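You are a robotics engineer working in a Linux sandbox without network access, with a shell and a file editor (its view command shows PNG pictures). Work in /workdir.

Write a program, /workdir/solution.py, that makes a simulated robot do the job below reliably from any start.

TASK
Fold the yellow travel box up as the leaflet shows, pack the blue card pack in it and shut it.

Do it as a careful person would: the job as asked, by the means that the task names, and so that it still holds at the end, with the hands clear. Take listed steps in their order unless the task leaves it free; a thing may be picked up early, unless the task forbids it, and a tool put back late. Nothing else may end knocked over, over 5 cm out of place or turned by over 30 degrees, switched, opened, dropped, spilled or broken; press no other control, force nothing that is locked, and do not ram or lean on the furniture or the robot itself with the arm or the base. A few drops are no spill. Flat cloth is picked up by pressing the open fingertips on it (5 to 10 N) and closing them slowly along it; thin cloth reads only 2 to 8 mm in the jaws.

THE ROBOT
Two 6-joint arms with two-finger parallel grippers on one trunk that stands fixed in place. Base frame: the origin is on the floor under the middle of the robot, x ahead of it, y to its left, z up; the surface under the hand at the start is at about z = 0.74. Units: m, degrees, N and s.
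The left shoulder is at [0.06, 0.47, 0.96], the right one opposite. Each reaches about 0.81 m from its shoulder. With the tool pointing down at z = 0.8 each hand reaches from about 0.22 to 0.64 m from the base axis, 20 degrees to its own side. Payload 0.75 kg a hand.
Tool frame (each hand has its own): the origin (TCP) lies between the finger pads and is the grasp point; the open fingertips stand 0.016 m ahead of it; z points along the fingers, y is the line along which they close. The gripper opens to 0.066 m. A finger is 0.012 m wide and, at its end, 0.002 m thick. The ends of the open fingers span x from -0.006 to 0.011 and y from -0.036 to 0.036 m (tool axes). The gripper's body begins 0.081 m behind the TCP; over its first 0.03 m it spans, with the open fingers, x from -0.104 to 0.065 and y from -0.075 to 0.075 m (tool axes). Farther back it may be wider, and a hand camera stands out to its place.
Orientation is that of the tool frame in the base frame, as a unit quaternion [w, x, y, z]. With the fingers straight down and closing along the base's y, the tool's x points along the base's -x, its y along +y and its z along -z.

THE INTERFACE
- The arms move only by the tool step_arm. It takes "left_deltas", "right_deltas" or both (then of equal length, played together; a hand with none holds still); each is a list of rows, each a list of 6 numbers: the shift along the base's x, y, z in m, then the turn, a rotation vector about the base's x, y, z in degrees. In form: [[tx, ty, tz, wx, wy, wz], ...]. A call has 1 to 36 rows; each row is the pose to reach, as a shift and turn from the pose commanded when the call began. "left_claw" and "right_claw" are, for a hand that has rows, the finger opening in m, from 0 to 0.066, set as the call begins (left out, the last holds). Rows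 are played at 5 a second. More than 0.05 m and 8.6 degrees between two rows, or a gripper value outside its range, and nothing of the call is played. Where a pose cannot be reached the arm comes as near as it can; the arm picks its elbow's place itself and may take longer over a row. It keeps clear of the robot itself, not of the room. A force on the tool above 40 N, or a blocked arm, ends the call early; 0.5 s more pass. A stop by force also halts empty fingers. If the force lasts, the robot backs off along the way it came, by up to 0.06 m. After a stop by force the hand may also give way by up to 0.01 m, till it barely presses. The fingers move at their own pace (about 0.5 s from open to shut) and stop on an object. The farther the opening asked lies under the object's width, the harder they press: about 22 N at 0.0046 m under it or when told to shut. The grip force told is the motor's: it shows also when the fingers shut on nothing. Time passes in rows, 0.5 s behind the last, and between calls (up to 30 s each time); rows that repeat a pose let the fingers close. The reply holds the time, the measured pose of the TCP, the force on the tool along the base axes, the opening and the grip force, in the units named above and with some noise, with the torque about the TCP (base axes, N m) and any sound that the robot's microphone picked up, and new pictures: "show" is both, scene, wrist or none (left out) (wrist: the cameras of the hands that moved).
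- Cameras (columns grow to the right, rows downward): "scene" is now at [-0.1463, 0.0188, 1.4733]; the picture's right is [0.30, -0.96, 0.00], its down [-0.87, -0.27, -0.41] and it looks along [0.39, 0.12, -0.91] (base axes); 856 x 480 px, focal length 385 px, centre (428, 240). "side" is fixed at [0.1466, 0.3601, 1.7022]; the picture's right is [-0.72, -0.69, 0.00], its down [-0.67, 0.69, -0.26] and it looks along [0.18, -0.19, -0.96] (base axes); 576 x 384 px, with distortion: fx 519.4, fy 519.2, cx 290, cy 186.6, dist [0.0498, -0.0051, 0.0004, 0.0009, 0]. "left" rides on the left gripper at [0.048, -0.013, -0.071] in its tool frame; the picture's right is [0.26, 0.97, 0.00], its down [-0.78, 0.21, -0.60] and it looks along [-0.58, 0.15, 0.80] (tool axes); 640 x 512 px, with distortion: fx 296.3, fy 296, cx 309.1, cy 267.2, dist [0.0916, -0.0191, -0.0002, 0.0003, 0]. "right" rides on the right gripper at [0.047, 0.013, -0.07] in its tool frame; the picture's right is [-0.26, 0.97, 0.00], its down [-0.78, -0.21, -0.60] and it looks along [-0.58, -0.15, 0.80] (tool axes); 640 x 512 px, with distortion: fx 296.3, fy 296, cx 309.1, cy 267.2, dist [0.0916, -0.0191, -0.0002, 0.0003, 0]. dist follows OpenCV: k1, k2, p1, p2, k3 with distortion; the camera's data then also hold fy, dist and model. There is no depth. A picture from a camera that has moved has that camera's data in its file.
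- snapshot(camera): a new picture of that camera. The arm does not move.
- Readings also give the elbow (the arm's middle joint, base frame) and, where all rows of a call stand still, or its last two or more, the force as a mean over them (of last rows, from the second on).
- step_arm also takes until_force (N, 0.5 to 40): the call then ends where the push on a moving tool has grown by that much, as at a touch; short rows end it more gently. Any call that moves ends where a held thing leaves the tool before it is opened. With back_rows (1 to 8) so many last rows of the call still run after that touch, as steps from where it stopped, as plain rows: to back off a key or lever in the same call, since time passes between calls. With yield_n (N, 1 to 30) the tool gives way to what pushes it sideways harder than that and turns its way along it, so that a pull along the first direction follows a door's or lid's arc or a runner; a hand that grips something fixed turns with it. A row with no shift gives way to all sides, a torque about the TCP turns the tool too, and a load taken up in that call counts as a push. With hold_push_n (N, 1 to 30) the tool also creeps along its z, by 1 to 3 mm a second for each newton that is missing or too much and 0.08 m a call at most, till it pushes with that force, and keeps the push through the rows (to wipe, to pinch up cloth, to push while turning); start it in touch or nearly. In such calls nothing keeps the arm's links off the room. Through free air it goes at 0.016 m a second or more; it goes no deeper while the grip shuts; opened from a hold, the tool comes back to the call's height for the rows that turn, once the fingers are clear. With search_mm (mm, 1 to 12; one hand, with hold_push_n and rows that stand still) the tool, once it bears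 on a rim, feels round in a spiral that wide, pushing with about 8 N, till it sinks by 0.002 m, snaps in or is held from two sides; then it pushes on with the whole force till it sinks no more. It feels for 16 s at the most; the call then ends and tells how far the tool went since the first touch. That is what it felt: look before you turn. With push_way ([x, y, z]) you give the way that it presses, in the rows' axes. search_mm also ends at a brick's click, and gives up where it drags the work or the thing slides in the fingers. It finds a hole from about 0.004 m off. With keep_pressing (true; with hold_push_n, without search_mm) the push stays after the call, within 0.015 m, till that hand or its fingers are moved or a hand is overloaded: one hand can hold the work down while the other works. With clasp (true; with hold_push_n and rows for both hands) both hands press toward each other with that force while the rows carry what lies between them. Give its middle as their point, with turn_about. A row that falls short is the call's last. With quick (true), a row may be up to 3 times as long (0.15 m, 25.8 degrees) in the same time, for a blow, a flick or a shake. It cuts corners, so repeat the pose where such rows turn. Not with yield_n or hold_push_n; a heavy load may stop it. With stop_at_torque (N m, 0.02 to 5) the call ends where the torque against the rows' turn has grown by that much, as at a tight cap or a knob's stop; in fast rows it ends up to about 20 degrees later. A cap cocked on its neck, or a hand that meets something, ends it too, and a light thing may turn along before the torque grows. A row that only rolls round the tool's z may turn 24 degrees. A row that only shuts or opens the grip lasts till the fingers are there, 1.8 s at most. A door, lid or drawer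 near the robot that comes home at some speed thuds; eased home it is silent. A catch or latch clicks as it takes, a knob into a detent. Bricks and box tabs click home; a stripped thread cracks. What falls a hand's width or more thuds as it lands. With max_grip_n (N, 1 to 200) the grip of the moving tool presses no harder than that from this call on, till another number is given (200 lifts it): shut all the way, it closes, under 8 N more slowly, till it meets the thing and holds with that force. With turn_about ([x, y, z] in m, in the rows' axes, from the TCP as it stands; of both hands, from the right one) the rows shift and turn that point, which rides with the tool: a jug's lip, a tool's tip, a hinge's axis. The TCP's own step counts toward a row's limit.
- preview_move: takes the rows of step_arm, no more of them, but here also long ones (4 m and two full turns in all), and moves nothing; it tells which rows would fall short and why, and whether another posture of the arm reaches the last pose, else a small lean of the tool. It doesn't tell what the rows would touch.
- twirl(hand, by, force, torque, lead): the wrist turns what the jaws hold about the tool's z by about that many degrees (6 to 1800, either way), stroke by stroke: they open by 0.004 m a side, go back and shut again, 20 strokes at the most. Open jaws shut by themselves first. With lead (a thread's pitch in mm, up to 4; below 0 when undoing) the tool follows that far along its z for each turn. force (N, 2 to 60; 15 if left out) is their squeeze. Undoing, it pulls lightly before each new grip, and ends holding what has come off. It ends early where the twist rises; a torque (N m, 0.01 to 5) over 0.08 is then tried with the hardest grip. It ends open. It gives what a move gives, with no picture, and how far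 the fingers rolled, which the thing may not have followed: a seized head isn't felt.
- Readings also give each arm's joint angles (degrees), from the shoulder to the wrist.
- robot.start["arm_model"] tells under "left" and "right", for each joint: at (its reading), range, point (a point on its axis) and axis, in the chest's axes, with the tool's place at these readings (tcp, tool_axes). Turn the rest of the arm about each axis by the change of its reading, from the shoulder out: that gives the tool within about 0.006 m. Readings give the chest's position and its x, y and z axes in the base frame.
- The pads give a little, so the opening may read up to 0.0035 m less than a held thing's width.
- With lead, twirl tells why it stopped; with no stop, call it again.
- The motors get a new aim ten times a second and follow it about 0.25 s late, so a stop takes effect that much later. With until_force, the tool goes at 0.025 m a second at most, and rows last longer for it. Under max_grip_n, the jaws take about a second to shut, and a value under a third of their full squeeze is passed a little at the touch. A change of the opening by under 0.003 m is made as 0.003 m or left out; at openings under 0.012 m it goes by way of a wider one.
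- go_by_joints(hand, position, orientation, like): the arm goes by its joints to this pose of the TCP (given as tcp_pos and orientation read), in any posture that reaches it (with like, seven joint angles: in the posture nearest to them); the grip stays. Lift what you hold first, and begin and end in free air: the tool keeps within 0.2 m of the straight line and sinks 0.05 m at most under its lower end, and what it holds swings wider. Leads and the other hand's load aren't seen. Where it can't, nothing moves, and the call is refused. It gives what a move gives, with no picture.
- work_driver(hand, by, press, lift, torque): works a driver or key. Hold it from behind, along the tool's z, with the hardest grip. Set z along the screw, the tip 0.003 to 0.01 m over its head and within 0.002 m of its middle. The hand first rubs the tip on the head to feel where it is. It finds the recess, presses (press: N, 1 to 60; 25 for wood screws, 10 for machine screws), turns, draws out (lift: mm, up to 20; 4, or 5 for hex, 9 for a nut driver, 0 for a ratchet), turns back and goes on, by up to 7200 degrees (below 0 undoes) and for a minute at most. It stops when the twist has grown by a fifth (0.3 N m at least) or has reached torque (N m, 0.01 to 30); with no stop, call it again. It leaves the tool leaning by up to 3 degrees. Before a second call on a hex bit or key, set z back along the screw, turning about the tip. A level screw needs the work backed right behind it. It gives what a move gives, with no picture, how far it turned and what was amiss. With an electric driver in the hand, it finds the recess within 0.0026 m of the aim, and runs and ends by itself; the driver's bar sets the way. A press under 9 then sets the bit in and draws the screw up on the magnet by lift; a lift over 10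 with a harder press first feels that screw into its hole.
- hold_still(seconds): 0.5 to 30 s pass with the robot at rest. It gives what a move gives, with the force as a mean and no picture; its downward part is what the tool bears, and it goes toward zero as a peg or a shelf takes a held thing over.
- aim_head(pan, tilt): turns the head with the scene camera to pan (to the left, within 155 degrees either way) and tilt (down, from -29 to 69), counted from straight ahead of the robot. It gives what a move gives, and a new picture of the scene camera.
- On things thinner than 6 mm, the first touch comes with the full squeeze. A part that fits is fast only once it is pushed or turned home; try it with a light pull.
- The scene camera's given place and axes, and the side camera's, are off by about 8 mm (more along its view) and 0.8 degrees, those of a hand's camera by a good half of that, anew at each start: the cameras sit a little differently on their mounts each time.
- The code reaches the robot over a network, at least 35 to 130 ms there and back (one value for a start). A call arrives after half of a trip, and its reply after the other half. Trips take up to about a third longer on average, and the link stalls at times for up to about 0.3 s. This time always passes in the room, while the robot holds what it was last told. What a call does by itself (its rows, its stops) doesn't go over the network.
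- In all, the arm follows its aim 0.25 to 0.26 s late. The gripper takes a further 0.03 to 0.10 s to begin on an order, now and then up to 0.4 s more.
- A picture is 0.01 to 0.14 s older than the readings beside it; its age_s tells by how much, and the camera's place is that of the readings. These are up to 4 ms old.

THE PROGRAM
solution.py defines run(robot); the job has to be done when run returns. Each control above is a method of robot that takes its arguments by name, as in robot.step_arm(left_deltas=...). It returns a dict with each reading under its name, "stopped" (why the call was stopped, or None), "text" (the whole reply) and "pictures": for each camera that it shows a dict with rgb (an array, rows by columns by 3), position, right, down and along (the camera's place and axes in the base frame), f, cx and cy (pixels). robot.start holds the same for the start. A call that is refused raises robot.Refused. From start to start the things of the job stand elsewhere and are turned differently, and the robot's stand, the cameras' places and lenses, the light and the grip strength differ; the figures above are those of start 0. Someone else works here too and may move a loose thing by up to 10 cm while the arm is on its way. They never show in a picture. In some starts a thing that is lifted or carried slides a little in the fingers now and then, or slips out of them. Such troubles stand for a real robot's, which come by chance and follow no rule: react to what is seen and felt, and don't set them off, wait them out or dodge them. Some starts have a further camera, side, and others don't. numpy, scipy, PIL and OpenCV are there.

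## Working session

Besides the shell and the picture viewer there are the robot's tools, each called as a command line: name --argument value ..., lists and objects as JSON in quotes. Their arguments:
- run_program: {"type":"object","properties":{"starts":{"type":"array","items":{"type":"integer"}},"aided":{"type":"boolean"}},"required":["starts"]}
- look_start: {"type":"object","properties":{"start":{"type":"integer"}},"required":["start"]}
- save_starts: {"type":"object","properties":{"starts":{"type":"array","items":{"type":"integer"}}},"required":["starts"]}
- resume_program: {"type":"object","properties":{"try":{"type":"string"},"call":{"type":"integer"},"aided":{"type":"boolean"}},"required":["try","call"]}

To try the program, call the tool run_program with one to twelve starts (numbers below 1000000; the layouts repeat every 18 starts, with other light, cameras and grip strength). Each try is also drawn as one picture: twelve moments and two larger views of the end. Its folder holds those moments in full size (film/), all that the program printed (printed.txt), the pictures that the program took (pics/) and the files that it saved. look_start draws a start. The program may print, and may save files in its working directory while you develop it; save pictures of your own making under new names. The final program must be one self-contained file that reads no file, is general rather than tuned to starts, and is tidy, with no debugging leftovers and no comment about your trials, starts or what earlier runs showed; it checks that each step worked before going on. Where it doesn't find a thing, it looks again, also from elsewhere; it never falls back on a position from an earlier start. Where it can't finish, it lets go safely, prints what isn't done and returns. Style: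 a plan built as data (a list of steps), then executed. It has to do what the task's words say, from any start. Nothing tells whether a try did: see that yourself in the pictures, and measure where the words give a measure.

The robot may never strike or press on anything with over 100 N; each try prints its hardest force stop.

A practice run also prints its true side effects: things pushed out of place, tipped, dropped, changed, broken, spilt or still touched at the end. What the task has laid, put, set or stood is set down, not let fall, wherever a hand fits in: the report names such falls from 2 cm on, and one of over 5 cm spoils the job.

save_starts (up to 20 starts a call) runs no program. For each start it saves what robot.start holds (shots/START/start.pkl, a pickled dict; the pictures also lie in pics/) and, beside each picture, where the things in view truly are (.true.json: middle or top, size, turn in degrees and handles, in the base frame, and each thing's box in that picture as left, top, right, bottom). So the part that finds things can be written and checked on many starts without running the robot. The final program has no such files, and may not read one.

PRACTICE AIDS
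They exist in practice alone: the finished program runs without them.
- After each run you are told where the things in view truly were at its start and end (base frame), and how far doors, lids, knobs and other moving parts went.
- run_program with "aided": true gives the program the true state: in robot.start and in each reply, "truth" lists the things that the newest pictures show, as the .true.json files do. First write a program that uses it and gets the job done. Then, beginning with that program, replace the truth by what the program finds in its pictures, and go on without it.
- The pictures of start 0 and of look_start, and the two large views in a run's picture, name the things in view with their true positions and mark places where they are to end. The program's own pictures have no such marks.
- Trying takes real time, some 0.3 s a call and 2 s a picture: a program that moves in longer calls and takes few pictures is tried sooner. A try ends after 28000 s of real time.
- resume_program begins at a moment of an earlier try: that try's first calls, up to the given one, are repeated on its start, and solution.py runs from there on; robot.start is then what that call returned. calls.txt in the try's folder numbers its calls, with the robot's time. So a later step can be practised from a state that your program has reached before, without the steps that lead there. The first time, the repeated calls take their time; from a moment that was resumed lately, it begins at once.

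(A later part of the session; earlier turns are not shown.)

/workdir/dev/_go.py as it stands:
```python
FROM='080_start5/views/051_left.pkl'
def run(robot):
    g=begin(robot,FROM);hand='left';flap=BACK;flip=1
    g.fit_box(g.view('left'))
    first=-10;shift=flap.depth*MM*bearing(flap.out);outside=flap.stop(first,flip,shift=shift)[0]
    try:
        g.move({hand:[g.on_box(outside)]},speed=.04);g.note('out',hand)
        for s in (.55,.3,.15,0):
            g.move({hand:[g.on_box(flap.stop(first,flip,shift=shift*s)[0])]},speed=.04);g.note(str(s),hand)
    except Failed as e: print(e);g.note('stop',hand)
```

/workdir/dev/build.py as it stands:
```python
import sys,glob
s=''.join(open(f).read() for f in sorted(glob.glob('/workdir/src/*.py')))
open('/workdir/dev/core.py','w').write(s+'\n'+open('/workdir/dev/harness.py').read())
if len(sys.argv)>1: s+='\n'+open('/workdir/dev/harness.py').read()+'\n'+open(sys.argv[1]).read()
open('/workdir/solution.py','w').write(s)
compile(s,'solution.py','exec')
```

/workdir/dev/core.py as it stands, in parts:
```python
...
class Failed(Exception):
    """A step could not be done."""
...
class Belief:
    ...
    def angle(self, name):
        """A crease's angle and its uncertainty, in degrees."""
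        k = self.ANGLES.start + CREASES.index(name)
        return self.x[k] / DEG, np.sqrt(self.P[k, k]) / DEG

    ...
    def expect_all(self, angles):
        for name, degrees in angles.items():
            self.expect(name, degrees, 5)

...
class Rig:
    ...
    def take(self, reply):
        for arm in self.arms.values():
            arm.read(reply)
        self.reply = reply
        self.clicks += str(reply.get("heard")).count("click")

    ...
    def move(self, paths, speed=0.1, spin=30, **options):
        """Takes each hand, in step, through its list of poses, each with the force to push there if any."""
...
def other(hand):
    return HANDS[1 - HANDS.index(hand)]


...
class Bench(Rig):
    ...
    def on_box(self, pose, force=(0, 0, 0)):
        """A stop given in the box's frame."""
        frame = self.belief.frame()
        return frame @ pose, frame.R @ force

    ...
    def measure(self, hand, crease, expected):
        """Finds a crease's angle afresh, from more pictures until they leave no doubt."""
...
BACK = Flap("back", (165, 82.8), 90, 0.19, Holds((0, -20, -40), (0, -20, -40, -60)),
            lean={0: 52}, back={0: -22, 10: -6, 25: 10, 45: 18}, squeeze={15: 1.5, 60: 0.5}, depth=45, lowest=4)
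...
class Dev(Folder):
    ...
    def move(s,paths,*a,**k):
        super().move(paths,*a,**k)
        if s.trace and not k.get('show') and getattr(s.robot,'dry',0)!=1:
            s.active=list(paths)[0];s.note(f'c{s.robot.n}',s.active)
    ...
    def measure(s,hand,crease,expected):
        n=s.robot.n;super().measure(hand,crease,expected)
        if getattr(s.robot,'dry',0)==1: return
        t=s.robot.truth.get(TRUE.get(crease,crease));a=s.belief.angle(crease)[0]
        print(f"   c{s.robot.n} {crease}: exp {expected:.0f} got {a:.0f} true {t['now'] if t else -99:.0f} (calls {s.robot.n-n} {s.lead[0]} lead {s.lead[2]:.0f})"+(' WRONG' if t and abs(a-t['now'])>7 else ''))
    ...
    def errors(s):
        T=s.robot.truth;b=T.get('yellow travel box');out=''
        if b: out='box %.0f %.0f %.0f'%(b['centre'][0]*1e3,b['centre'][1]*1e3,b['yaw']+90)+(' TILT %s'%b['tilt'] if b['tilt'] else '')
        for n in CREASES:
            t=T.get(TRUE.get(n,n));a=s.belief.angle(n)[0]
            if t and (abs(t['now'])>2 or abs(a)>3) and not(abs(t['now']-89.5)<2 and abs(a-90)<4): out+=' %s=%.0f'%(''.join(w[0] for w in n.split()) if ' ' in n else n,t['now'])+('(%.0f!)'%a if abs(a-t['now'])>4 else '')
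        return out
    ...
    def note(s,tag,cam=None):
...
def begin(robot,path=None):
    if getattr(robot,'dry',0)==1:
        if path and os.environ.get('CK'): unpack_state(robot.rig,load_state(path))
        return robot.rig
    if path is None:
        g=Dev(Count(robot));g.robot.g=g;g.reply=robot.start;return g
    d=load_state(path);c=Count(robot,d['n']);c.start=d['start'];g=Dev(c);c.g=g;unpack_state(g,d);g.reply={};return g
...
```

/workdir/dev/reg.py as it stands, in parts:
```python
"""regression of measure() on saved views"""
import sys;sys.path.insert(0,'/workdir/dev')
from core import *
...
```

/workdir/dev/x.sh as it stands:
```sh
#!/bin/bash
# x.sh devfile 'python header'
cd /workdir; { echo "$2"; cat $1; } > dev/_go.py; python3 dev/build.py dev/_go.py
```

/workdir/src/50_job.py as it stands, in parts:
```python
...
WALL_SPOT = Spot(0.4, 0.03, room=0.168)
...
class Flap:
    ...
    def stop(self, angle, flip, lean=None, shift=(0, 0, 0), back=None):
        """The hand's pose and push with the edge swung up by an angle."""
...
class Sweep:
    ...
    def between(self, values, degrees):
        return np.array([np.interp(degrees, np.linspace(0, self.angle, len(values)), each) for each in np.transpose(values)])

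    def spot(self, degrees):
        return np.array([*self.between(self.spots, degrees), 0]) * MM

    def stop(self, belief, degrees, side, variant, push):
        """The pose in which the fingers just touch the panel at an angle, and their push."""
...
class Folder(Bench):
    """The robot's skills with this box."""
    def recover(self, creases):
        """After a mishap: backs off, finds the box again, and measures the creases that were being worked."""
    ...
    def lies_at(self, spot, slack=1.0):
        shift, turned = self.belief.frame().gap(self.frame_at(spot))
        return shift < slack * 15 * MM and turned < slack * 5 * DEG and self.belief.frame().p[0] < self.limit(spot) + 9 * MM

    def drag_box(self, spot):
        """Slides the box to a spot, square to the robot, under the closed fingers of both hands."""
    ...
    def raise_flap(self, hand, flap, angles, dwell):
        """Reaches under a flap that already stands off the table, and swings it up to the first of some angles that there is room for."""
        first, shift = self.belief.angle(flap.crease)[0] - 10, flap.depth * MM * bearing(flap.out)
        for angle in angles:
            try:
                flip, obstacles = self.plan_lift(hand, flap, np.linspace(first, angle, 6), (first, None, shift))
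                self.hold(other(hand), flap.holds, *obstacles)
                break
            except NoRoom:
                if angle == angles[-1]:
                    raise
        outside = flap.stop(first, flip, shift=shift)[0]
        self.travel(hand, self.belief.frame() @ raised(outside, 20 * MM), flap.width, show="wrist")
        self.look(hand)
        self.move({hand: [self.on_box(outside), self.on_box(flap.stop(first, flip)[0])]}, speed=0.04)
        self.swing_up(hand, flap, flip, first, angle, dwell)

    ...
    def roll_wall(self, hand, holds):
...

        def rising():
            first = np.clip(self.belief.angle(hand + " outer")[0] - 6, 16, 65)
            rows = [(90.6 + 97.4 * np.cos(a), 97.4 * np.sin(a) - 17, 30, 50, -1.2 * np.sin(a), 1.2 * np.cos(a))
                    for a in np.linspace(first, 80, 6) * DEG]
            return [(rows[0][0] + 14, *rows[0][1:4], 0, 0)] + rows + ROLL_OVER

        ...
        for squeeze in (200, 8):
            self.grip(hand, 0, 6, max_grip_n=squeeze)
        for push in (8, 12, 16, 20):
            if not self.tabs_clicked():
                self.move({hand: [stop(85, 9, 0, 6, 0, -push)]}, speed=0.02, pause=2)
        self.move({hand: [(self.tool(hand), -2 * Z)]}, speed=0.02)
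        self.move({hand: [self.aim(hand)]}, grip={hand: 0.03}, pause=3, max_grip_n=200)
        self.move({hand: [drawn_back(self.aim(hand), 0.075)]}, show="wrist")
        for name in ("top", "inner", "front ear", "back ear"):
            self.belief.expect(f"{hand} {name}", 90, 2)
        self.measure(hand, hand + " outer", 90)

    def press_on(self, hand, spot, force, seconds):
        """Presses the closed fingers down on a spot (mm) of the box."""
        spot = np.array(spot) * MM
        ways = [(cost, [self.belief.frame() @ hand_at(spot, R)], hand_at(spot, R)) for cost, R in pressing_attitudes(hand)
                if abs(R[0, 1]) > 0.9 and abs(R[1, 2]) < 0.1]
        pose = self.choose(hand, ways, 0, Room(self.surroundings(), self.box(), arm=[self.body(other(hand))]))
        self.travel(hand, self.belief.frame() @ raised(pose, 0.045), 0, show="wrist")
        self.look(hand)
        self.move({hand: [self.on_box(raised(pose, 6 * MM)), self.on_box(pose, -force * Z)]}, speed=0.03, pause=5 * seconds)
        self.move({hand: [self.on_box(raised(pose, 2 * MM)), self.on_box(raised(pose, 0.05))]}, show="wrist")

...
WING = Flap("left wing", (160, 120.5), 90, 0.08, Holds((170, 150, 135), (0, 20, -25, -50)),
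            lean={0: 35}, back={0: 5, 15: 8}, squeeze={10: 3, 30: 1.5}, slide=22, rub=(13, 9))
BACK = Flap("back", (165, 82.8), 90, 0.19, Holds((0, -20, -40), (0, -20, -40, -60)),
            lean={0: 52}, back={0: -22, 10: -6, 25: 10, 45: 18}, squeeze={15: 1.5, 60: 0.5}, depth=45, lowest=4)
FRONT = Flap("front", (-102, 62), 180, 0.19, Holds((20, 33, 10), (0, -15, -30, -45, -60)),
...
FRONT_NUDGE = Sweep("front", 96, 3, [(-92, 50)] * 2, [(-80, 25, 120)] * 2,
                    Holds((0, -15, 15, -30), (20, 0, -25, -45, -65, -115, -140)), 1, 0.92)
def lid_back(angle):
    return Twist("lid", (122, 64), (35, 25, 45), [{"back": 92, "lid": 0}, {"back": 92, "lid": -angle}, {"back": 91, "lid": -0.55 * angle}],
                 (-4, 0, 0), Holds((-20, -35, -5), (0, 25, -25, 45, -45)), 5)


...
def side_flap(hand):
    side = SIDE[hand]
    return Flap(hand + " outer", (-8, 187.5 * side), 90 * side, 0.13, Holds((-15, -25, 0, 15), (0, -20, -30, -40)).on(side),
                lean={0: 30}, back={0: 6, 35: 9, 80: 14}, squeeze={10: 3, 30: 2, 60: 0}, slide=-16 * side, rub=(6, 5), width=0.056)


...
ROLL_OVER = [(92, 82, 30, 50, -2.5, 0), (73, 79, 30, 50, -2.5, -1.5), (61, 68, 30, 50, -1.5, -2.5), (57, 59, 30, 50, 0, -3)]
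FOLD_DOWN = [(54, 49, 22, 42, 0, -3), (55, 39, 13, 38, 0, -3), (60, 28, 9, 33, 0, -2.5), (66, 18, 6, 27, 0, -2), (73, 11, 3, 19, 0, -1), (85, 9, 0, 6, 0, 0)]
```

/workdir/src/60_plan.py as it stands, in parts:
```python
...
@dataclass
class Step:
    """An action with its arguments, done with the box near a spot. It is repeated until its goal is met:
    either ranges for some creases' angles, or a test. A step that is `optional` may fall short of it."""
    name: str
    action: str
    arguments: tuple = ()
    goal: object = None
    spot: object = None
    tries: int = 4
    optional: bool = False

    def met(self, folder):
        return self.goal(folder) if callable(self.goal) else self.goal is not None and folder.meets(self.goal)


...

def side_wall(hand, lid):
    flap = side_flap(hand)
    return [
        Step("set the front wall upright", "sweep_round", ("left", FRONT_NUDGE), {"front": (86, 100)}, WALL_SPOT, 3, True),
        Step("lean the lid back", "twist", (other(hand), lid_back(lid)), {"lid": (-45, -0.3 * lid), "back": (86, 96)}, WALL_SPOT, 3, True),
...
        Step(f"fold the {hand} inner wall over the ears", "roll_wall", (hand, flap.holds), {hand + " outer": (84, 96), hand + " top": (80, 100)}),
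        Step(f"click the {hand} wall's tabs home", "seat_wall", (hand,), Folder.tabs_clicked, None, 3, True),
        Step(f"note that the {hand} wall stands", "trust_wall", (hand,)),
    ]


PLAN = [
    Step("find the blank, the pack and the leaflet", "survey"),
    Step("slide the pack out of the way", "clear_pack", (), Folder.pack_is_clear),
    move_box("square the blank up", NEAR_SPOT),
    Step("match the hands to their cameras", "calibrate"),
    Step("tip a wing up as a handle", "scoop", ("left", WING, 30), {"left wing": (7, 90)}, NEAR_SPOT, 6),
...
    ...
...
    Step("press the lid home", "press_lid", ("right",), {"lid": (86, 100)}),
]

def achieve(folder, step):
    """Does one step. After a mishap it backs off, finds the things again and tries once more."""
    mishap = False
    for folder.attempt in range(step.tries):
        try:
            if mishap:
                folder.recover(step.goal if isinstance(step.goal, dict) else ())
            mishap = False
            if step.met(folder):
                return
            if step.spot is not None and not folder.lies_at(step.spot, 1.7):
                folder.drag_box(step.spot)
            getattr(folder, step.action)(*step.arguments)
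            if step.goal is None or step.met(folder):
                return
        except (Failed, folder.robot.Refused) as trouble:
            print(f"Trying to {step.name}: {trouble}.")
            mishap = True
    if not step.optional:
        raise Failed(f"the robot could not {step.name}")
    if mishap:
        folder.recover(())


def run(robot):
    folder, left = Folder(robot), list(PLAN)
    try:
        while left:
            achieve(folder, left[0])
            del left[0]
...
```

```bash
cd /workdir && cat > dev/t1.py <<'E'
def run(robot):
    g=begin(robot,FROM);hand='left';flap=BACK;flip=1
    g.take(robot.start);print(robot.start['text'][:1500]);g.note('stop',hand);g.note('stop','right')
E
dev/x.sh dev/t1.py "FROM='080_start5/views/051_left.pkl'"
```

```text
(no output)
```

resume_program --try "080_start5" --call 52 --aided true

```text
start 5: the program ran to its end; ended at 135 s after 2 calls; force stops 1, the hardest at 40 N; side effects: travel box is still touched; picture: runs/082_start5/film.png
truly, at the start (base frame, m): yellow travel box middle [0.252, 0.172, 0.741], turned -124.0 degrees; blue card pack middle [0.324, -0.128, 0.752], turned -71.0 degrees; yellow travel box inside top [0.255, 0.17, 0.742], turned -124.0 degrees; yellow travel box left inner wall middle [0.346, 0.309, 0.741], turned to 0.0 degrees (shut 90.0, open 0.0); yellow travel box left wall top middle [0.331, 0.288, 0.741], turned to 0.0 degrees (shut 90.0, open 0.0); yellow travel box left outer wall middle [0.317, 0.267, 0.741], turned to -0.0 degrees (shut 90.0, open 0.0); yellow travel box left back ear middle [0.38, 0.221, 0.741], turned to 0.0 degrees (shut 90.0, open 0.0); yellow travel box left front ear middle [0.252, 0.309, 0.741], turned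 to -0.0 degrees (shut 90.0, open 0.0); yellow travel box left lid wing middle [0.441, 0.164, 0.741], turned to 0.0 degrees (shut 90.0, open 0.0); yellow travel box right lid wing middle [0.328, -0.001, 0.741], turned to 0.0 degrees (shut 90.0, open 0.0); yellow travel box back wall middle [0.318, 0.127, 0.741], turned to -0.0 degrees (shut 90.0, open 0.0); yellow travel box front wall middle [0.187, 0.217, 0.741], turned to 0.0 degrees (shut 90.0, open 0.0); yellow travel box right back ear middle [0.253, 0.035, 0.741], turned to 0.0 degrees (shut 90.0, open 0.0); yellow travel box tuck flap middle [0.444, 0.04, 0.741], turned to -0.0 degrees (shut 90.0, open 0.0); yellow travel box lid middle [0.382, 0.083, 0.741], turned to -0.0 degrees (shut 90.0, open 0.0); yellow travel box right wall top middle [0.173, 0.056, 0.741], turned to 0.0 degrees (shut 90.0, open 0.0)
truly, at the end (base frame, m): yellow travel box middle [0.26, 0.071, 0.741], turned -93.0 degrees; blue card pack middle [0.425, -0.285, 0.752], turned -72.0 degrees; yellow travel box inside top [0.264, 0.071, 0.742], turned -93.0 degrees; yellow travel box left lid wing middle [0.426, 0.162, 0.746], turned to 16.2 degrees (shut 90.0, open 0.0); yellow travel box front wall middle [0.181, 0.075, 0.741], turned to 0.1 degrees (shut 90.0, open 0.0); yellow travel box left back ear middle [0.344, 0.18, 0.741], turned to 0.1 degrees (shut 90.0, open 0.0); yellow travel box right front ear middle [0.177, -0.038, 0.741], turned to 0.1 degrees (shut 90.0, open 0.0); yellow travel box right outer wall middle [0.255, -0.043, 0.741], turned to 0.0 degrees (shut 90.0, open 0.0); yellow travel box back wall middle [0.34, 0.067, 0.741], turned to -0.0 degrees (shut 90.0, open 0.0); yellow travel box lid middle [0.418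, 0.063, 0.741], turned to -0.0 degrees (shut 90.0, open 0.0); yellow travel box left front ear middle [0.188, 0.187, 0.741], turned to 0.1 degrees (shut 90.0, open 0.0); yellow travel box left outer wall middle [0.266, 0.185, 0.741], turned to 0.2 degrees (shut 90.0, open 0.0); yellow travel box tuck flap middle [0.493, 0.059, 0.741], turned to 0.2 degrees (shut 90.0, open 0.0); yellow travel box right wall top middle [0.254, -0.069, 0.741], turned to 0.0 degrees (shut 90.0, open 0.0); yellow travel box right back ear middle [0.333, -0.045, 0.741], turned to 0.1 degrees (shut 90.0, open 0.0); yellow travel box left wall top middle [0.267, 0.211, 0.741], turned to -0.1 degrees (shut 90.0, open 0.0)
truly, parts that move: yellow travel box left inner wall turns from 90 (shut) to 0 (open) degrees: 0 at the start, 0 to 0 on the way, 0 at the end; yellow travel box left wall top turns from 90 (shut) to 0 (open) degrees: 0 at the start, -0.1 to 0 on the way, -0.1 at the end; yellow travel box left outer wall turns from 90 (shut) to 0 (open) degrees: -0 at the start, -0 to 0.2 on the way, 0.2 at the end; yellow travel box left back ear turns from 90 (shut) to 0 (open) degrees: 0 at the start, 0 to 0.1 on the way, 0.1 at the end; yellow travel box left front ear turns from 90 (shut) to 0 (open) degrees: -0 at the start, -0 to 0.1 on the way, 0.1 at the end; yellow travel box left lid wing turns from 90 (shut) to 0 (open) degrees: 0 at the start, 0 to 16.2 on the way, 16.2 at the end; yellow travel box right lid wing turns from 90 (shut) to 0 (open) degrees: 0 at the start, 0 to 0 on the way, 0 at the end; yellow travel box back wall turns from 90 (shut) to 0 (open) degrees: -0 at the start, -0 to -0 on the way, -0 at the end
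t: 135.0
left_tcp_pos: [0.4366, 0.1741, 0.7777]
left_orientation: [-0.059, -0.047, 0.897, -0.435]
left_contact_force: [1.3, -1.2, 0.9]
left_moment: [0.0, -0.06, 0.04]
left_grip_width: 0.0656
left_gripper_force: 0.1
left_joint angles: [19.6, 41.1, 0.0, 104.1, 76.4, 51.7, -34.7]
left_elbow: [0.2881, 0.389, 1.147]
right_tcp_pos: [0.2217, 0.0569, 0.7582]
right_orientation: [-0.166, 0.978, -0.023, -0.121]
right_contact_force: [-0.5, -0.7, 3.9]
right_moment: [0.03, -0.06, -0.04]
right_grip_width: 0.0
right_gripper_force: 16.0
right_joint angles: [65.7, 47.9, 0.0, 78.0, 29.1, 45.2, -130.7]
right_elbow: [0.168, -0.231, 1.1172]
left joints allow a turn about the tool's z of: [140.0, -210.0]
chest position: [0.0001, -0.0002, 0.9599]
chest axes: [[1.0, -0.0001, 0.0], [0.0001, 1.0, 0.0001], [0.0, -0.0001, 1.0]]
head pan, tilt: [4.9, 54.9]
stops so far: 1, the hardest at 40 N
stopped in row 9 (left hand): the force on the tool passed its limit at 40 N (the readings are from after the stop); the commanded pose is now the measured one
[0] stop l: tip [174. 125.   4.] f [ 1. -1.  1.] w66 | hold [-34.  -3.   1.] [-0. -1.  4.] box 260 71 -3 t0 lw=16
[1] stop r: tip [-34.  -3.   1.] f [-0. -1.  4.] w0  box 260 71 -3 t0
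```

```bash
cd /workdir && python3 - <<'E'
import sys;sys.path.insert(0,'/workdir/dev');from sub import *
f='src/50_job.py'
sub(f,"depth=45, lowest=4)","depth=45, lowest=7)")
sub(f,"""        self.move({hand: [self.on_box(outside), self.on_box(flap.stop(first, flip)[0])]}, speed=0.04)
""","""        for pose in (outside, flap.stop(first, flip)[0]):
            self.move({hand: [self.on_box(pose)]}, speed=0.04)
""")
sub(f,"""        def rising():
            first = np.clip""","""        def rising():
            if self.belief.angle(hand + " top")[0] > 30:
                return ROLL_AGAIN
            first = np.clip""")
between(f,'''        for name in ("top", "inner", "front ear", "back ear"):''',"    def press_on(",'''        self.measure_wall(hand)

    def measure_wall(self, hand):
        """A rolled wall either stands or has sprung back half open."""
        for outer, top, inner in ((90, 90, 90), (51, 58, 50)):
            self.belief.expect_all({hand + " top": top, hand + " inner": inner})
            with suppress(Failed):
                self.measure(hand, hand + " outer", outer)
                if self.belief.angle(hand + " outer")[0] > outer - 10:
                    return

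''')
sub(f,"FOLD_DOWN = [","ROLL_AGAIN = [(108, 84, 30, 50, 0, 0), (96, 70, 30, 50, 0, 0), (75, 66, 30, 50, -2.5, -0.5), ROLL_OVER[-1]]\nFOLD_DOWN = [")
f='src/60_plan.py'
sub(f,'("left", WING, 30), {"left wing": (7, 90)}','("left", WING, 42), {"left wing": (16, 90)}')
sub(f,'{"lid": (86, 100)}','{"lid": (81, 100)}')
between(f,"class Step:","    def met(",'''class Step:
    """An action with its arguments, done with the box near a spot. It is repeated until its goal is met: either ranges for some
    creases' angles, or a test. Before a repeat, the steps that it `needs` are seen to again. An `optional` step may fall short."""
    name: str
    action: str
    arguments: tuple = ()
    goal: object = None
    spot: object = None
    tries: int = 4
    optional: bool = False
    needs: tuple = ()

''')
between(f,"def side_wall(hand, lid):","PLAN = [",'''def side_wall(hand, lid):
    flap = side_flap(hand)
    uprights = (
        Step("set the front wall upright", "sweep_round", ("left", FRONT_NUDGE), {"front": (86, 100)}, WALL_SPOT, 2, True),
        Step("lean the lid back", "twist", (other(hand), lid_back(lid)), {"lid": (-45, -0.3 * lid), "back": (86, 96)}, WALL_SPOT, 3, True))
    return [
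        *uprights,
        Step(f"raise the {hand} outer wall", "scoop", (hand, flap, 70), {hand + " outer": (22, 100)}, WALL_SPOT, 6),
        Step(f"fold the {hand} inner wall over the ears", "roll_wall", (hand, flap.holds),
             {hand + " outer": (82, 98), hand + " top": (70, 110)}, needs=uprights),
        Step(f"click the {hand} wall's tabs home", "seat_wall", (hand,), Folder.tabs_clicked, None, 3, True),
        Step(f"note that the {hand} wall stands", "trust_wall", (hand,)),
    ]


''')
between(f,"def achieve(folder, step):","def run(robot):",'''def achieve(folder, step):
    """Does one step. After a mishap it backs off, finds the things again and tries once more."""
    mishap = False
    for attempt in range(step.tries):
        try:
            if mishap:
                folder.recover(step.goal if isinstance(step.goal, dict) else ())
            mishap = False
            if step.met(folder):
                return
            for earlier in step.needs if attempt else ():
                achieve(folder, earlier)
            folder.attempt = attempt
            if step.spot is not None and not folder.lies_at(step.spot, 1.7):
                folder.drag_box(step.spot)
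            getattr(folder, step.action)(*step.arguments)
            if step.goal is None or step.met(folder):
                return
        except (Failed, folder.robot.Refused) as trouble:
            print(f"Trying to {step.name}: {trouble}.")
            mishap = True
    if not step.optional:
        raise Failed(f"the robot could not {step.name}")
    print(f"Going on, though the robot could not quite {step.name}.")
    if mishap:
        folder.recover(())


''')
E
cat > dev/t1.py <<'E'
def run(robot):
    g=begin(robot,FROM);g.measure_wall('right');print(g.errors())
    step=PLAN[18];step.tries=1
    for e in step.needs: achieve(g,e);print(g.errors())
    g.trace=True
    try: achieve(g,step)
    except Failed as e: print(e)
    print(g.errors())
E
ls runs/068_start0/views | grep -E "^30"; dev/x.sh dev/t1.py "FROM='068_start0/views/307_right.pkl'"
```

```text
307_right.pkl
308_scene.pkl
309_left.pkl
```

resume_program --try "068_start0" --call 307 --aided true

```text
start 0: the program ran to its end; ended at 1057 s after 59 calls; force stops 0; side effects: none; picture: runs/083_start0/film.png
truly, at the start (base frame, m): yellow travel box middle [0.264, 0.224, 0.741], turned -117.0 degrees; blue card pack middle [0.315, -0.048, 0.752], turned -65.0 degrees; yellow travel box inside top [0.267, 0.222, 0.742], turned -117.0 degrees; yellow travel box right back ear middle [0.281, 0.088, 0.741], turned to 0.0 degrees (shut 90.0, open 0.0); yellow travel box right lid wing middle [0.36, 0.061, 0.741], turned to 0.0 degrees (shut 90.0, open 0.0); yellow travel box right inner wall middle [0.187, 0.077, 0.741], turned to 0.0 degrees (shut 90.0, open 0.0); yellow travel box right wall top middle [0.199, 0.099, 0.741], turned to 0.0 degrees (shut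 90.0, open 0.0); yellow travel box right outer wall middle [0.211, 0.122, 0.741], turned to 0.0 degrees (shut 90.0, open 0.0); yellow travel box back wall middle [0.334, 0.187, 0.741], turned to -0.0 degrees (shut 90.0, open 0.0); yellow travel box lid middle [0.404, 0.151, 0.741], turned to -0.0 degrees (shut 90.0, open 0.0); yellow travel box left inner wall middle [0.34, 0.371, 0.741], turned to 0.0 degrees (shut 90.0, open 0.0); yellow travel box left wall top middle [0.328, 0.348, 0.741], turned to 0.0 degrees (shut 90.0, open 0.0); yellow travel box tuck flap middle [0.471, 0.116, 0.741], turned to -0.0 degrees (shut 90.0, open 0.0); yellow travel box left front ear middle [0.246, 0.36, 0.741], turned to -0.0 degrees (shut 90.0, open 0.0); yellow travel box left outer wall middle [0.316, 0.325, 0.741], turned to -0.0 degrees (shut 90.0, open 0.0); yellow travel box left back ear middle [0.385, 0.288, 0.741], turned to 0.0 degrees (shut 90.0, open 0.0)
truly, at the end (base frame, m): yellow travel box middle [0.348, 0.034, 0.741], turned -106.0 degrees; blue card pack middle [0.425, -0.294, 0.752], turned -65.0 degrees; yellow travel box inside top [0.352, 0.033, 0.742], turned -106.0 degrees; yellow travel box left front ear middle [0.334, 0.132, 0.769], turned to 84.4 degrees (shut 90.0, open 0.0); yellow travel box right front ear middle [0.286, -0.038, 0.769], turned to 96.1 degrees (shut 90.0, open 0.0); yellow travel box front wall middle [0.287, 0.051, 0.763], turned to 71.8 degrees (shut 90.0, open 0.0); yellow travel box right inner wall middle [0.314, -0.085, 0.781], turned to 8.4 degrees (shut 90.0, open 0.0); yellow travel box left back ear middle [0.407, 0.109, 0.767], turned to 91.3 degrees (shut 90.0, open 0.0); yellow travel box left outer wall middle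 [0.379, 0.144, 0.741], turned to 0.4 degrees (shut 90.0, open 0.0); yellow travel box right wall top middle [0.312, -0.096, 0.758], turned to 89.3 degrees (shut 90.0, open 0.0); yellow travel box right outer wall middle [0.317, -0.075, 0.748], turned to 18.3 degrees (shut 90.0, open 0.0); yellow travel box back wall middle [0.406, 0.018, 0.764], turned to 79.7 degrees (shut 90.0, open 0.0); yellow travel box right back ear middle [0.36, -0.058, 0.767], turned to 96.5 degrees (shut 90.0, open 0.0); yellow travel box left wall top middle [0.386, 0.169, 0.741], turned to 0.7 degrees (shut 90.0, open 0.0); yellow travel box right lid wing middle [0.4, -0.084, 0.842], turned to 0.1 degrees (shut 90.0, open 0.0); yellow travel box left inner wall middle [0.393, 0.193, 0.742], turned to 0.5 degrees (shut 90.0, open 0.0)
truly, parts that move: yellow travel box right back ear turns from 90 (shut) to 0 (open) degrees: 0 at the start, 0 to 171.4 on the way, 96.5 at the end; yellow travel box right lid wing turns from 90 (shut) to 0 (open) degrees: 0 at the start, 0 to 0.1 on the way, 0.1 at the end; yellow travel box right inner wall turns from 90 (shut) to 0 (open) degrees: 0 at the start, -34.1 to 83 on the way, 8.4 at the end; yellow travel box right wall top turns from 90 (shut) to 0 (open) degrees: 0 at the start, 0 to 150.3 on the way, 89.3 at the end; yellow travel box right outer wall turns from 90 (shut) to 0 (open) degrees: 0 at the start, 0 to 95.6 on the way, 18.3 at the end; yellow travel box back wall turns from 90 (shut) to 0 (open) degrees: -0 at the start, -0 to 88.5 on the way, 79.7 at the end; yellow travel box lid turns from 90 (shut) to 0 (open) degrees: -0 at the start, -8.5 to -0 on the way, -7.9 at the end; yellow travel box left inner wall turns from 90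 (shut) to 0 (open) degrees: 0 at the start, 0 to 0.6 on the way, 0.5 at the end
 tip [ -32. -153.   59.] f [-0. -3.  2.] w50 | hold [-26.  38.   1.] [ 2. -3. 16.] box 357 32 -12 t0 rt=58
[4] c332 r: tip [-32. -95.  46.] f [-3. -8. 18.] w49 | hold [-26.  38.   1.] [ 3. -3. 15.] box 357 32 -12 t0 back=84 front=85 rbe=126 rfe=127 ri=-32 ro=76 rt=125
[5] c334 r: tip [-32. -89.  46.] f [-2. -7. 18.] w49 | hold [-26.  38.   1.] [ 3. -2. 16.] box 357 32 -12 t0 back=85 rbe=144 rfe=144 ri=-34 ro=82 rt=124
[6] c336 r: tip [-32. -85.  47.] f [-1. -4. 18.] w41 | hold [-26.  38.   1.] [ 2. -3. 16.] box 357 32 -12 t0 back=86 front=86 rbe=152 rfe=151 ro=87 rt=120
[7] c338 r: tip [-32. -80.  44.] f [-1. -1. 19.] w37 | hold [-26.  38.   1.] [ 3. -2. 15.] box 357 32 -12 t0 back=83 front=80 rbe=171 rfe=171 ri=-15 ro=96 rt=144
[8] c340 r: tip [-36. -96.  15.] f [ 0. -3.  1.] w33 | hold [-26.  38.   1.] [ 2. -2. 16.] box 357 32 -12 t0 back=82 front=78 rbe=132 rfe=152 ri=29 ro=35 rt=145
[9] c342 r: tip [-36. -96.  10.] f [-0. -4.  2.] w27 | hold [-26.  38.   1.] [ 2. -3. 16.] box 357 32 -12 t0 front=76 rbe=109 ri=33 ro=28 rt=146
[10] c344 r: tip [-36. -88.  11.] f [-0. -3.  2.] w19 | hold [-27.  38.   1.] [ 2. -3. 16.] box 357 32 -12 t0 back=81 front=74 rbe=106 rfe=148
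[11] c346 r: tip [-36. -87.  10.] f [-0. -2.  1.] w0 | hold [-27.  38.   1.] [ 2. -2. 16.] box 357 32 -12 t0 back=80 front=73 li=0 rbe=109 rfe=139 ro=34
[12] c348 l: tip [-28.  44.  26.] f [ 2. -2. -2.] w0  box 356 33 -12 t0 rbe=110 rfe=137 ro=36
[13] c350 r: tip [-36. -87.   9.] f [-0. -0.  1.] w0  box 356 33 -12 t0 rbe=111 rfe=138
[14] c352 r: tip [-37. -87.   9.] f [-1. -2.  1.] w0  box 356 33 -12 t0 ro=37
[15] c354 r: tip [-39. -91.   5.] f [1. 1. 4.] w0  box 355 33 -13 t0 front=72 rbe=96 ri=30 ro=16 rt=150
[16] c356 r: tip [-40. -93.   4.] f [-0.  1.  6.] w0  box 355 33 -13 t0 ro=1
[17] c358 r: tip [-40. -93.   4.] f [ 1.  2. 13.] w0  box 355 33 -13 t0 ri=34 ro=0 rt=147
[18] c360 r: tip [-40. -93.   4.] f [ 1. -0. 17.] w0  box 355 33 -13 t0 
[19] c362 r: tip [-40. -93.   4.] f [ 1.  2. -1.] w0  box 355 32 -13 t0 ri=35 ro=3 rt=146
[20] c364 r: tip [-39. -92.   7.] f [ 0.  2. -2.] w30  box 350 25 -12 t0 lo=0 rbe=101 rfe=151 ri=39 ro=5 rt=139
   c366 fit right 65 0.49 
   c366 right outer: exp 90 got 18 true 18 (calls 0 right lead 19)
   c366 fit right 105 0.49 
   c366 right outer: exp 51 got 14 true 18 (calls 0 right lead 9)
the robot could not fold the right inner wall over the ears
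box 348 34 -16 front=72(85!) back=80(86!) lfe=84 rfe=96(90!) rbe=96(90!) ro=18(14!) rt=89(56!) ri=8(48!)
```

```bash
cd /workdir; ls; ls runs | tail -8; head -c 5000 runs/083_start0/printed.txt; wc -l src/*
```

```text
dev
geo.py
pics
runs
shots
solution.py
src
src_v1
src_v2
src_v3
start0
078_start2
079_start0
080_start1
080_start5
080_start9
081_start5
082_start5
083_start0
   c308 fit right 70 0.31 LOST
   c308 fit right 47 0.26 LOST
   c311 fit right 54 0.45 
   c311 fit right 111 0.53 
   c311 right outer: exp 90 got 48 true 51 (calls 4 right lead 30)
   c311 right outer: exp 51 got 51 true 51 (calls 0 right lead 81)
box 356 34 -12 front=84 back=83(88!) lid=-8(-17!) lfe=84(94!) lbe=91(98!) ro=51 rt=58(54!) ri=43(48!)
Trying to set the front wall upright: the right hand has no room to work.
   c316 front: exp 83 got 85 true 84 (calls 1 left lead 8)
Trying to set the front wall upright: the right hand has no room to work.
Going on, though the robot could not quite set the front wall upright.
box 356 34 -12 front=84 lfe=84 lw=13 ro=51 rt=58(53!) ri=43(50!)
box 356 34 -12 front=84 lfe=84 lw=13 ro=51 rt=58(53!) ri=43(50!)
[0] c323 l: tip [-25.  37.   1.] f [-5.  5. 13.] w0  box 357 32 -12 t0 back=83 front=84 lbe=91 lfe=84 li=1 lo=1 lt=1 lw=13 lid=-8 rbe=89 rfe=88 ri=43 ro=50
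[1] c325 l: tip [-25.  37.   1.] f [ 1. -2. 17.] w0  box 357 32 -12 t0 
[2] c327 r: tip [  19. -403.  205.] f [ 0.  1. -1.] w50 | hold [-25.  37.   1.] [ 3. -3. 17.] box 357 32 -12 t0 
[3] c330 r: tip [ -32. -153.   59.] f [-0. -3.  2.] w50 | hold [-26.  38.   1.] [ 2. -3. 16.] box 357 32 -12 t0 rt=58
[4] c332 r: tip [-32. -95.  46.] f [-3. -8. 18.] w49 | hold [-26.  38.   1.] [ 3. -3. 15.] box 357 32 -12 t0 back=84 front=85 rbe=126 rfe=127 ri=-32 ro=76 rt=125
[5] c334 r: tip [-32. -89.  46.] f [-2. -7. 18.] w49 | hold [-26.  38.   1.] [ 3. -2. 16.] box 357 32 -12 t0 back=85 rbe=144 rfe=144 ri=-34 ro=82 rt=124
[6] c336 r: tip [-32. -85.  47.] f [-1. -4. 18.] w41 | hold [-26.  38.   1.] [ 2. -3. 16.] box 357 32 -12 t0 back=86 front=86 rbe=152 rfe=151 ro=87 rt=120
[7] c338 r: tip [-32. -80.  44.] f [-1. -1. 19.] w37 | hold [-26.  38.   1.] [ 3. -2. 15.] box 357 32 -12 t0 back=83 front=80 rbe=171 rfe=171 ri=-15 ro=96 rt=144
[8] c340 r: tip [-36. -96.  15.] f [ 0. -3.  1.] w33 | hold [-26.  38.   1.] [ 2. -2. 16.] box 357 32 -12 t0 back=82 front=78 rbe=132 rfe=152 ri=29 ro=35 rt=145
[9] c342 r: tip [-36. -96.  10.] f [-0. -4.  2.] w27 | hold [-26.  38.   1.] [ 2. -3. 16.] box 357 32 -12 t0 front=76 rbe=109 ri=33 ro=28 rt=146
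[10] c344 r: tip [-36. -88.  11.] f [-0. -3.  2.] w19 | hold [-27.  38.   1.] [ 2. -3. 16.] box 357 32 -12 t0 back=81 front=74 rbe=106 rfe=148
[11] c346 r: tip [-36. -87.  10.] f [-0. -2.  1.] w0 | hold [-27.  38.   1.] [ 2. -2. 16.] box 357 32 -12 t0 back=80 front=73 li=0 rbe=109 rfe=139 ro=34
[12] c348 l: tip [-28.  44.  26.] f [ 2. -2. -2.] w0  box 356 33 -12 t0 rbe=110 rfe=137 ro=36
[13] c350 r: tip [-36. -87.   9.] f [-0. -0.  1.] w0  box 356 33 -12 t0 rbe=111 rfe=138
[14] c352 r: tip [-37. -87.   9.] f [-1. -2.  1.] w0  box 356 33 -12 t0 ro=37
[15] c354 r: tip [-39. -91.   5.] f [1. 1. 4.] w0  box 355 33 -13 t0 front=72 rbe=96 ri=30 ro=16 rt=150
[16] c356 r: tip [-40. -93.   4.] f [-0.  1.  6.] w0  box 355 33 -13 t0 ro=1
[17] c358 r: tip [-40. -93.   4.] f [ 1.  2. 13.] w0  box 355 33 -13 t0 ri=34 ro=0 rt=147
[18] c360 r: tip [-40. -93.   4.] f [ 1. -0. 17.] w0  box 355 33 -13 t0 
[19] c362 r: tip [-40. -93.   4.] f [ 1.  2. -1.] w0  box 355 32 -13 t0 ri=35 ro=3 rt=146
[20] c364 r: tip [-39. -92.   7.] f [ 0.  2. -2.] w30  box 350 25 -12 t0 lo=0 rbe=101 rfe=151 ri=39 ro=5 rt=139
   c366 fit right 65 0.49 
   c366 right outer: exp 90 got 18 true 18 (calls 0 right lead 19)
   c366 fit right 105 0.49 
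   c366 right outer: exp 51 got 14 true 18 (calls 0 right lead 9)
the robot could not fold the right inner wall over the ears
box 348 34 -16 front=72(85!) back=80(86!) lfe=84 rfe=96(90!) rbe=96(90!) ro=18(14!) rt=89(56!) ri=8(48!)
   182 src/10_geometry.py
   120 src/20_box.py
   351 src/30_vision.py
    65 src/35_things.py
    56 src/38_room.py
   201 src/40_motion.py
   310 src/45_bench.py
   663 src/50_job.py
   108 src/60_plan.py
  2056 total
```

```bash
cd /workdir; cat src/60_plan*; cat dev/build.py; cat dev/t1.py
```

```text
# ---------------------------------------------------------------- the plan

@dataclass
class Step:
    """An action with its arguments, done with the box near a spot. It is repeated until its goal is met: either ranges for some
    creases' angles, or a test. Before a repeat, the steps that it `needs` are seen to again. An `optional` step may fall short."""
    name: str
    action: str
    arguments: tuple = ()
    goal: object = None
    spot: object = None
    tries: int = 4
    optional: bool = False
    needs: tuple = ()

    def met(self, folder):
        return self.goal(folder) if callable(self.goal) else self.goal is not None and folder.meets(self.goal)


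def move_box(name, spot):
    return Step(name, "drag_box", (spot,), lambda folder: folder.lies_at(spot))


def side_wall(hand, lid):
    flap = side_flap(hand)
    uprights = (
        Step("set the front wall upright", "sweep_round", ("left", FRONT_NUDGE), {"front": (86, 100)}, WALL_SPOT, 2, True),
        Step("lean the lid back", "twist", (other(hand), lid_back(lid)), {"lid": (-45, -0.3 * lid), "back": (86, 96)}, WALL_SPOT, 3, True))
    return [
        *uprights,
        Step(f"raise the {hand} outer wall", "scoop", (hand, flap, 70), {hand + " outer": (22, 100)}, WALL_SPOT, 6),
        Step(f"fold the {hand} inner wall over the ears", "roll_wall", (hand, flap.holds),
             {hand + " outer": (82, 98), hand + " top": (70, 110)}, needs=uprights),
        Step(f"click the {hand} wall's tabs home", "seat_wall", (hand,), Folder.tabs_clicked, None, 3, True),
        Step(f"note that the {hand} wall stands", "trust_wall", (hand,)),
    ]


PLAN = [
    Step("find the blank, the pack and the leaflet", "survey"),
    Step("slide the pack out of the way", "clear_pack", (), Folder.pack_is_clear),
    move_box("square the blank up", NEAR_SPOT),
    Step("match the hands to their cameras", "calibrate"),
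    Step("tip a wing up as a handle", "scoop", ("left", WING, 42), {"left wing": (16, 90)}, NEAR_SPOT, 6),
    Step("raise the back wall", "raise_flap", ("left", BACK, (97, 85, 72), 20), {"back": (28, 100)}, NEAR_SPOT),
    move_box("slide the box out", BACK_SPOT),
    Step("raise the back wall clear of the leaflet", "sweep_round", ("left", BACK_HALF),
         lambda folder: folder.limit(BACK_SPOT) > 0.39 or folder.meets({"back": (60, 100)}), BACK_SPOT),
    move_box("slide the box farther out", FRONT_SPOT),
    Step("crease the front wall", "tip_and_raise", ("left", FRONT, 153, 20), {"front": (82, 100)}, FRONT_SPOT, 6),
    Step("crease the back wall", "sweep_round", ("left", BACK_OVER), {"back": (80, 100)}, BACK_SPOT),
    *[Step(f"fold the {hand} {wall} ear in", "sweep_round", (hand, ear(hand, wall)), {f"{hand} {wall} ear": (74, 110)}, WALL_SPOT)
      for hand in HANDS for wall in ("front", "back")],
    *side_wall("right", 24),
    *side_wall("left", 45),
    Step("put the pack in the box", "load_pack", (), Folder.pack_is_in, WALL_SPOT),
    move_box("draw the box nearer", CLOSE_SPOT),
    Step("crease the tuck flap", "twist", ("right", TUCK), {"tuck": (35, 75)}),
    *[Step(f"bend the {hand} wing in", "twist", (hand, wing(hand)), {hand + " wing": (30, 110)}) for hand in ("right", "left")],
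    *[Step(f"crease the {hand} wing", "squeeze_wing", (hand, FLOOR_FRONT), {hand + " wing": (78, 110)}) for hand in HANDS],
    Step("lower the lid with the wings inside", "twist", ("right", LID_DOWN), {"lid": (20, 100)}, CLOSE_SPOT),
    Step("tuck the flap in and shut the lid", "tuck_in", ("right",), {"lid": (70, 100)}, CLOSE_SPOT),
    Step("press the lid home", "press_lid", ("right",), {"lid": (81, 100)}),
]


def achieve(folder, step):
    """Does one step. After a mishap it backs off, finds the things again and tries once more."""
    mishap = False
    for attempt in range(step.tries):
        try:
            if mishap:
                folder.recover(step.goal if isinstance(step.goal, dict) else ())
            mishap = False
            if step.met(folder):
                return
            for earlier in step.needs if attempt else ():
                achieve(folder, earlier)
            folder.attempt = attempt
            if step.spot is not None and not folder.lies_at(step.spot, 1.7):
                folder.drag_box(step.spot)
            getattr(folder, step.action)(*step.arguments)
            if step.goal is None or step.met(folder):
                return
        except (Failed, folder.robot.Refused) as trouble:
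            print(f"Trying to {step.name}: {trouble}.")
            mishap = True
    if not step.optional:
        raise Failed(f"the robot could not {step.name}")
    print(f"Going on, though the robot could not quite {step.name}.")
    if mishap:
        folder.recover(())


def run(robot):
    folder, left = Folder(robot), list(PLAN)
    try:
        while left:
            achieve(folder, left[0])
            del left[0]
    except (Failed, robot.Refused) as trouble:
        print(f"Stopped, as {trouble}. Not done: {'; '.join(step.name for step in left)}.")
    try:
        folder.withdraw()
    except (Failed, robot.Refused) as trouble:
        print(f"The hands could not be parked: {trouble}.")
import sys,glob
s=''.join(open(f).read() for f in sorted(glob.glob('/workdir/src/*.py')))
open('/workdir/dev/core.py','w').write(s+'\n'+open('/workdir/dev/harness.py').read())
if len(sys.argv)>1: s+='\n'+open('/workdir/dev/harness.py').read()+'\n'+open(sys.argv[1]).read()
open('/workdir/solution.py','w').write(s)
compile(s,'solution.py','exec')
def run(robot):
    g=begin(robot,FROM);g.measure_wall('right');print(g.errors())
    step=PLAN[18];step.tries=1
    for e in step.needs: achieve(g,e);print(g.errors())
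    g.trace=True
    try: achieve(g,step)
    except Failed as e: print(e)
    print(g.errors())
```

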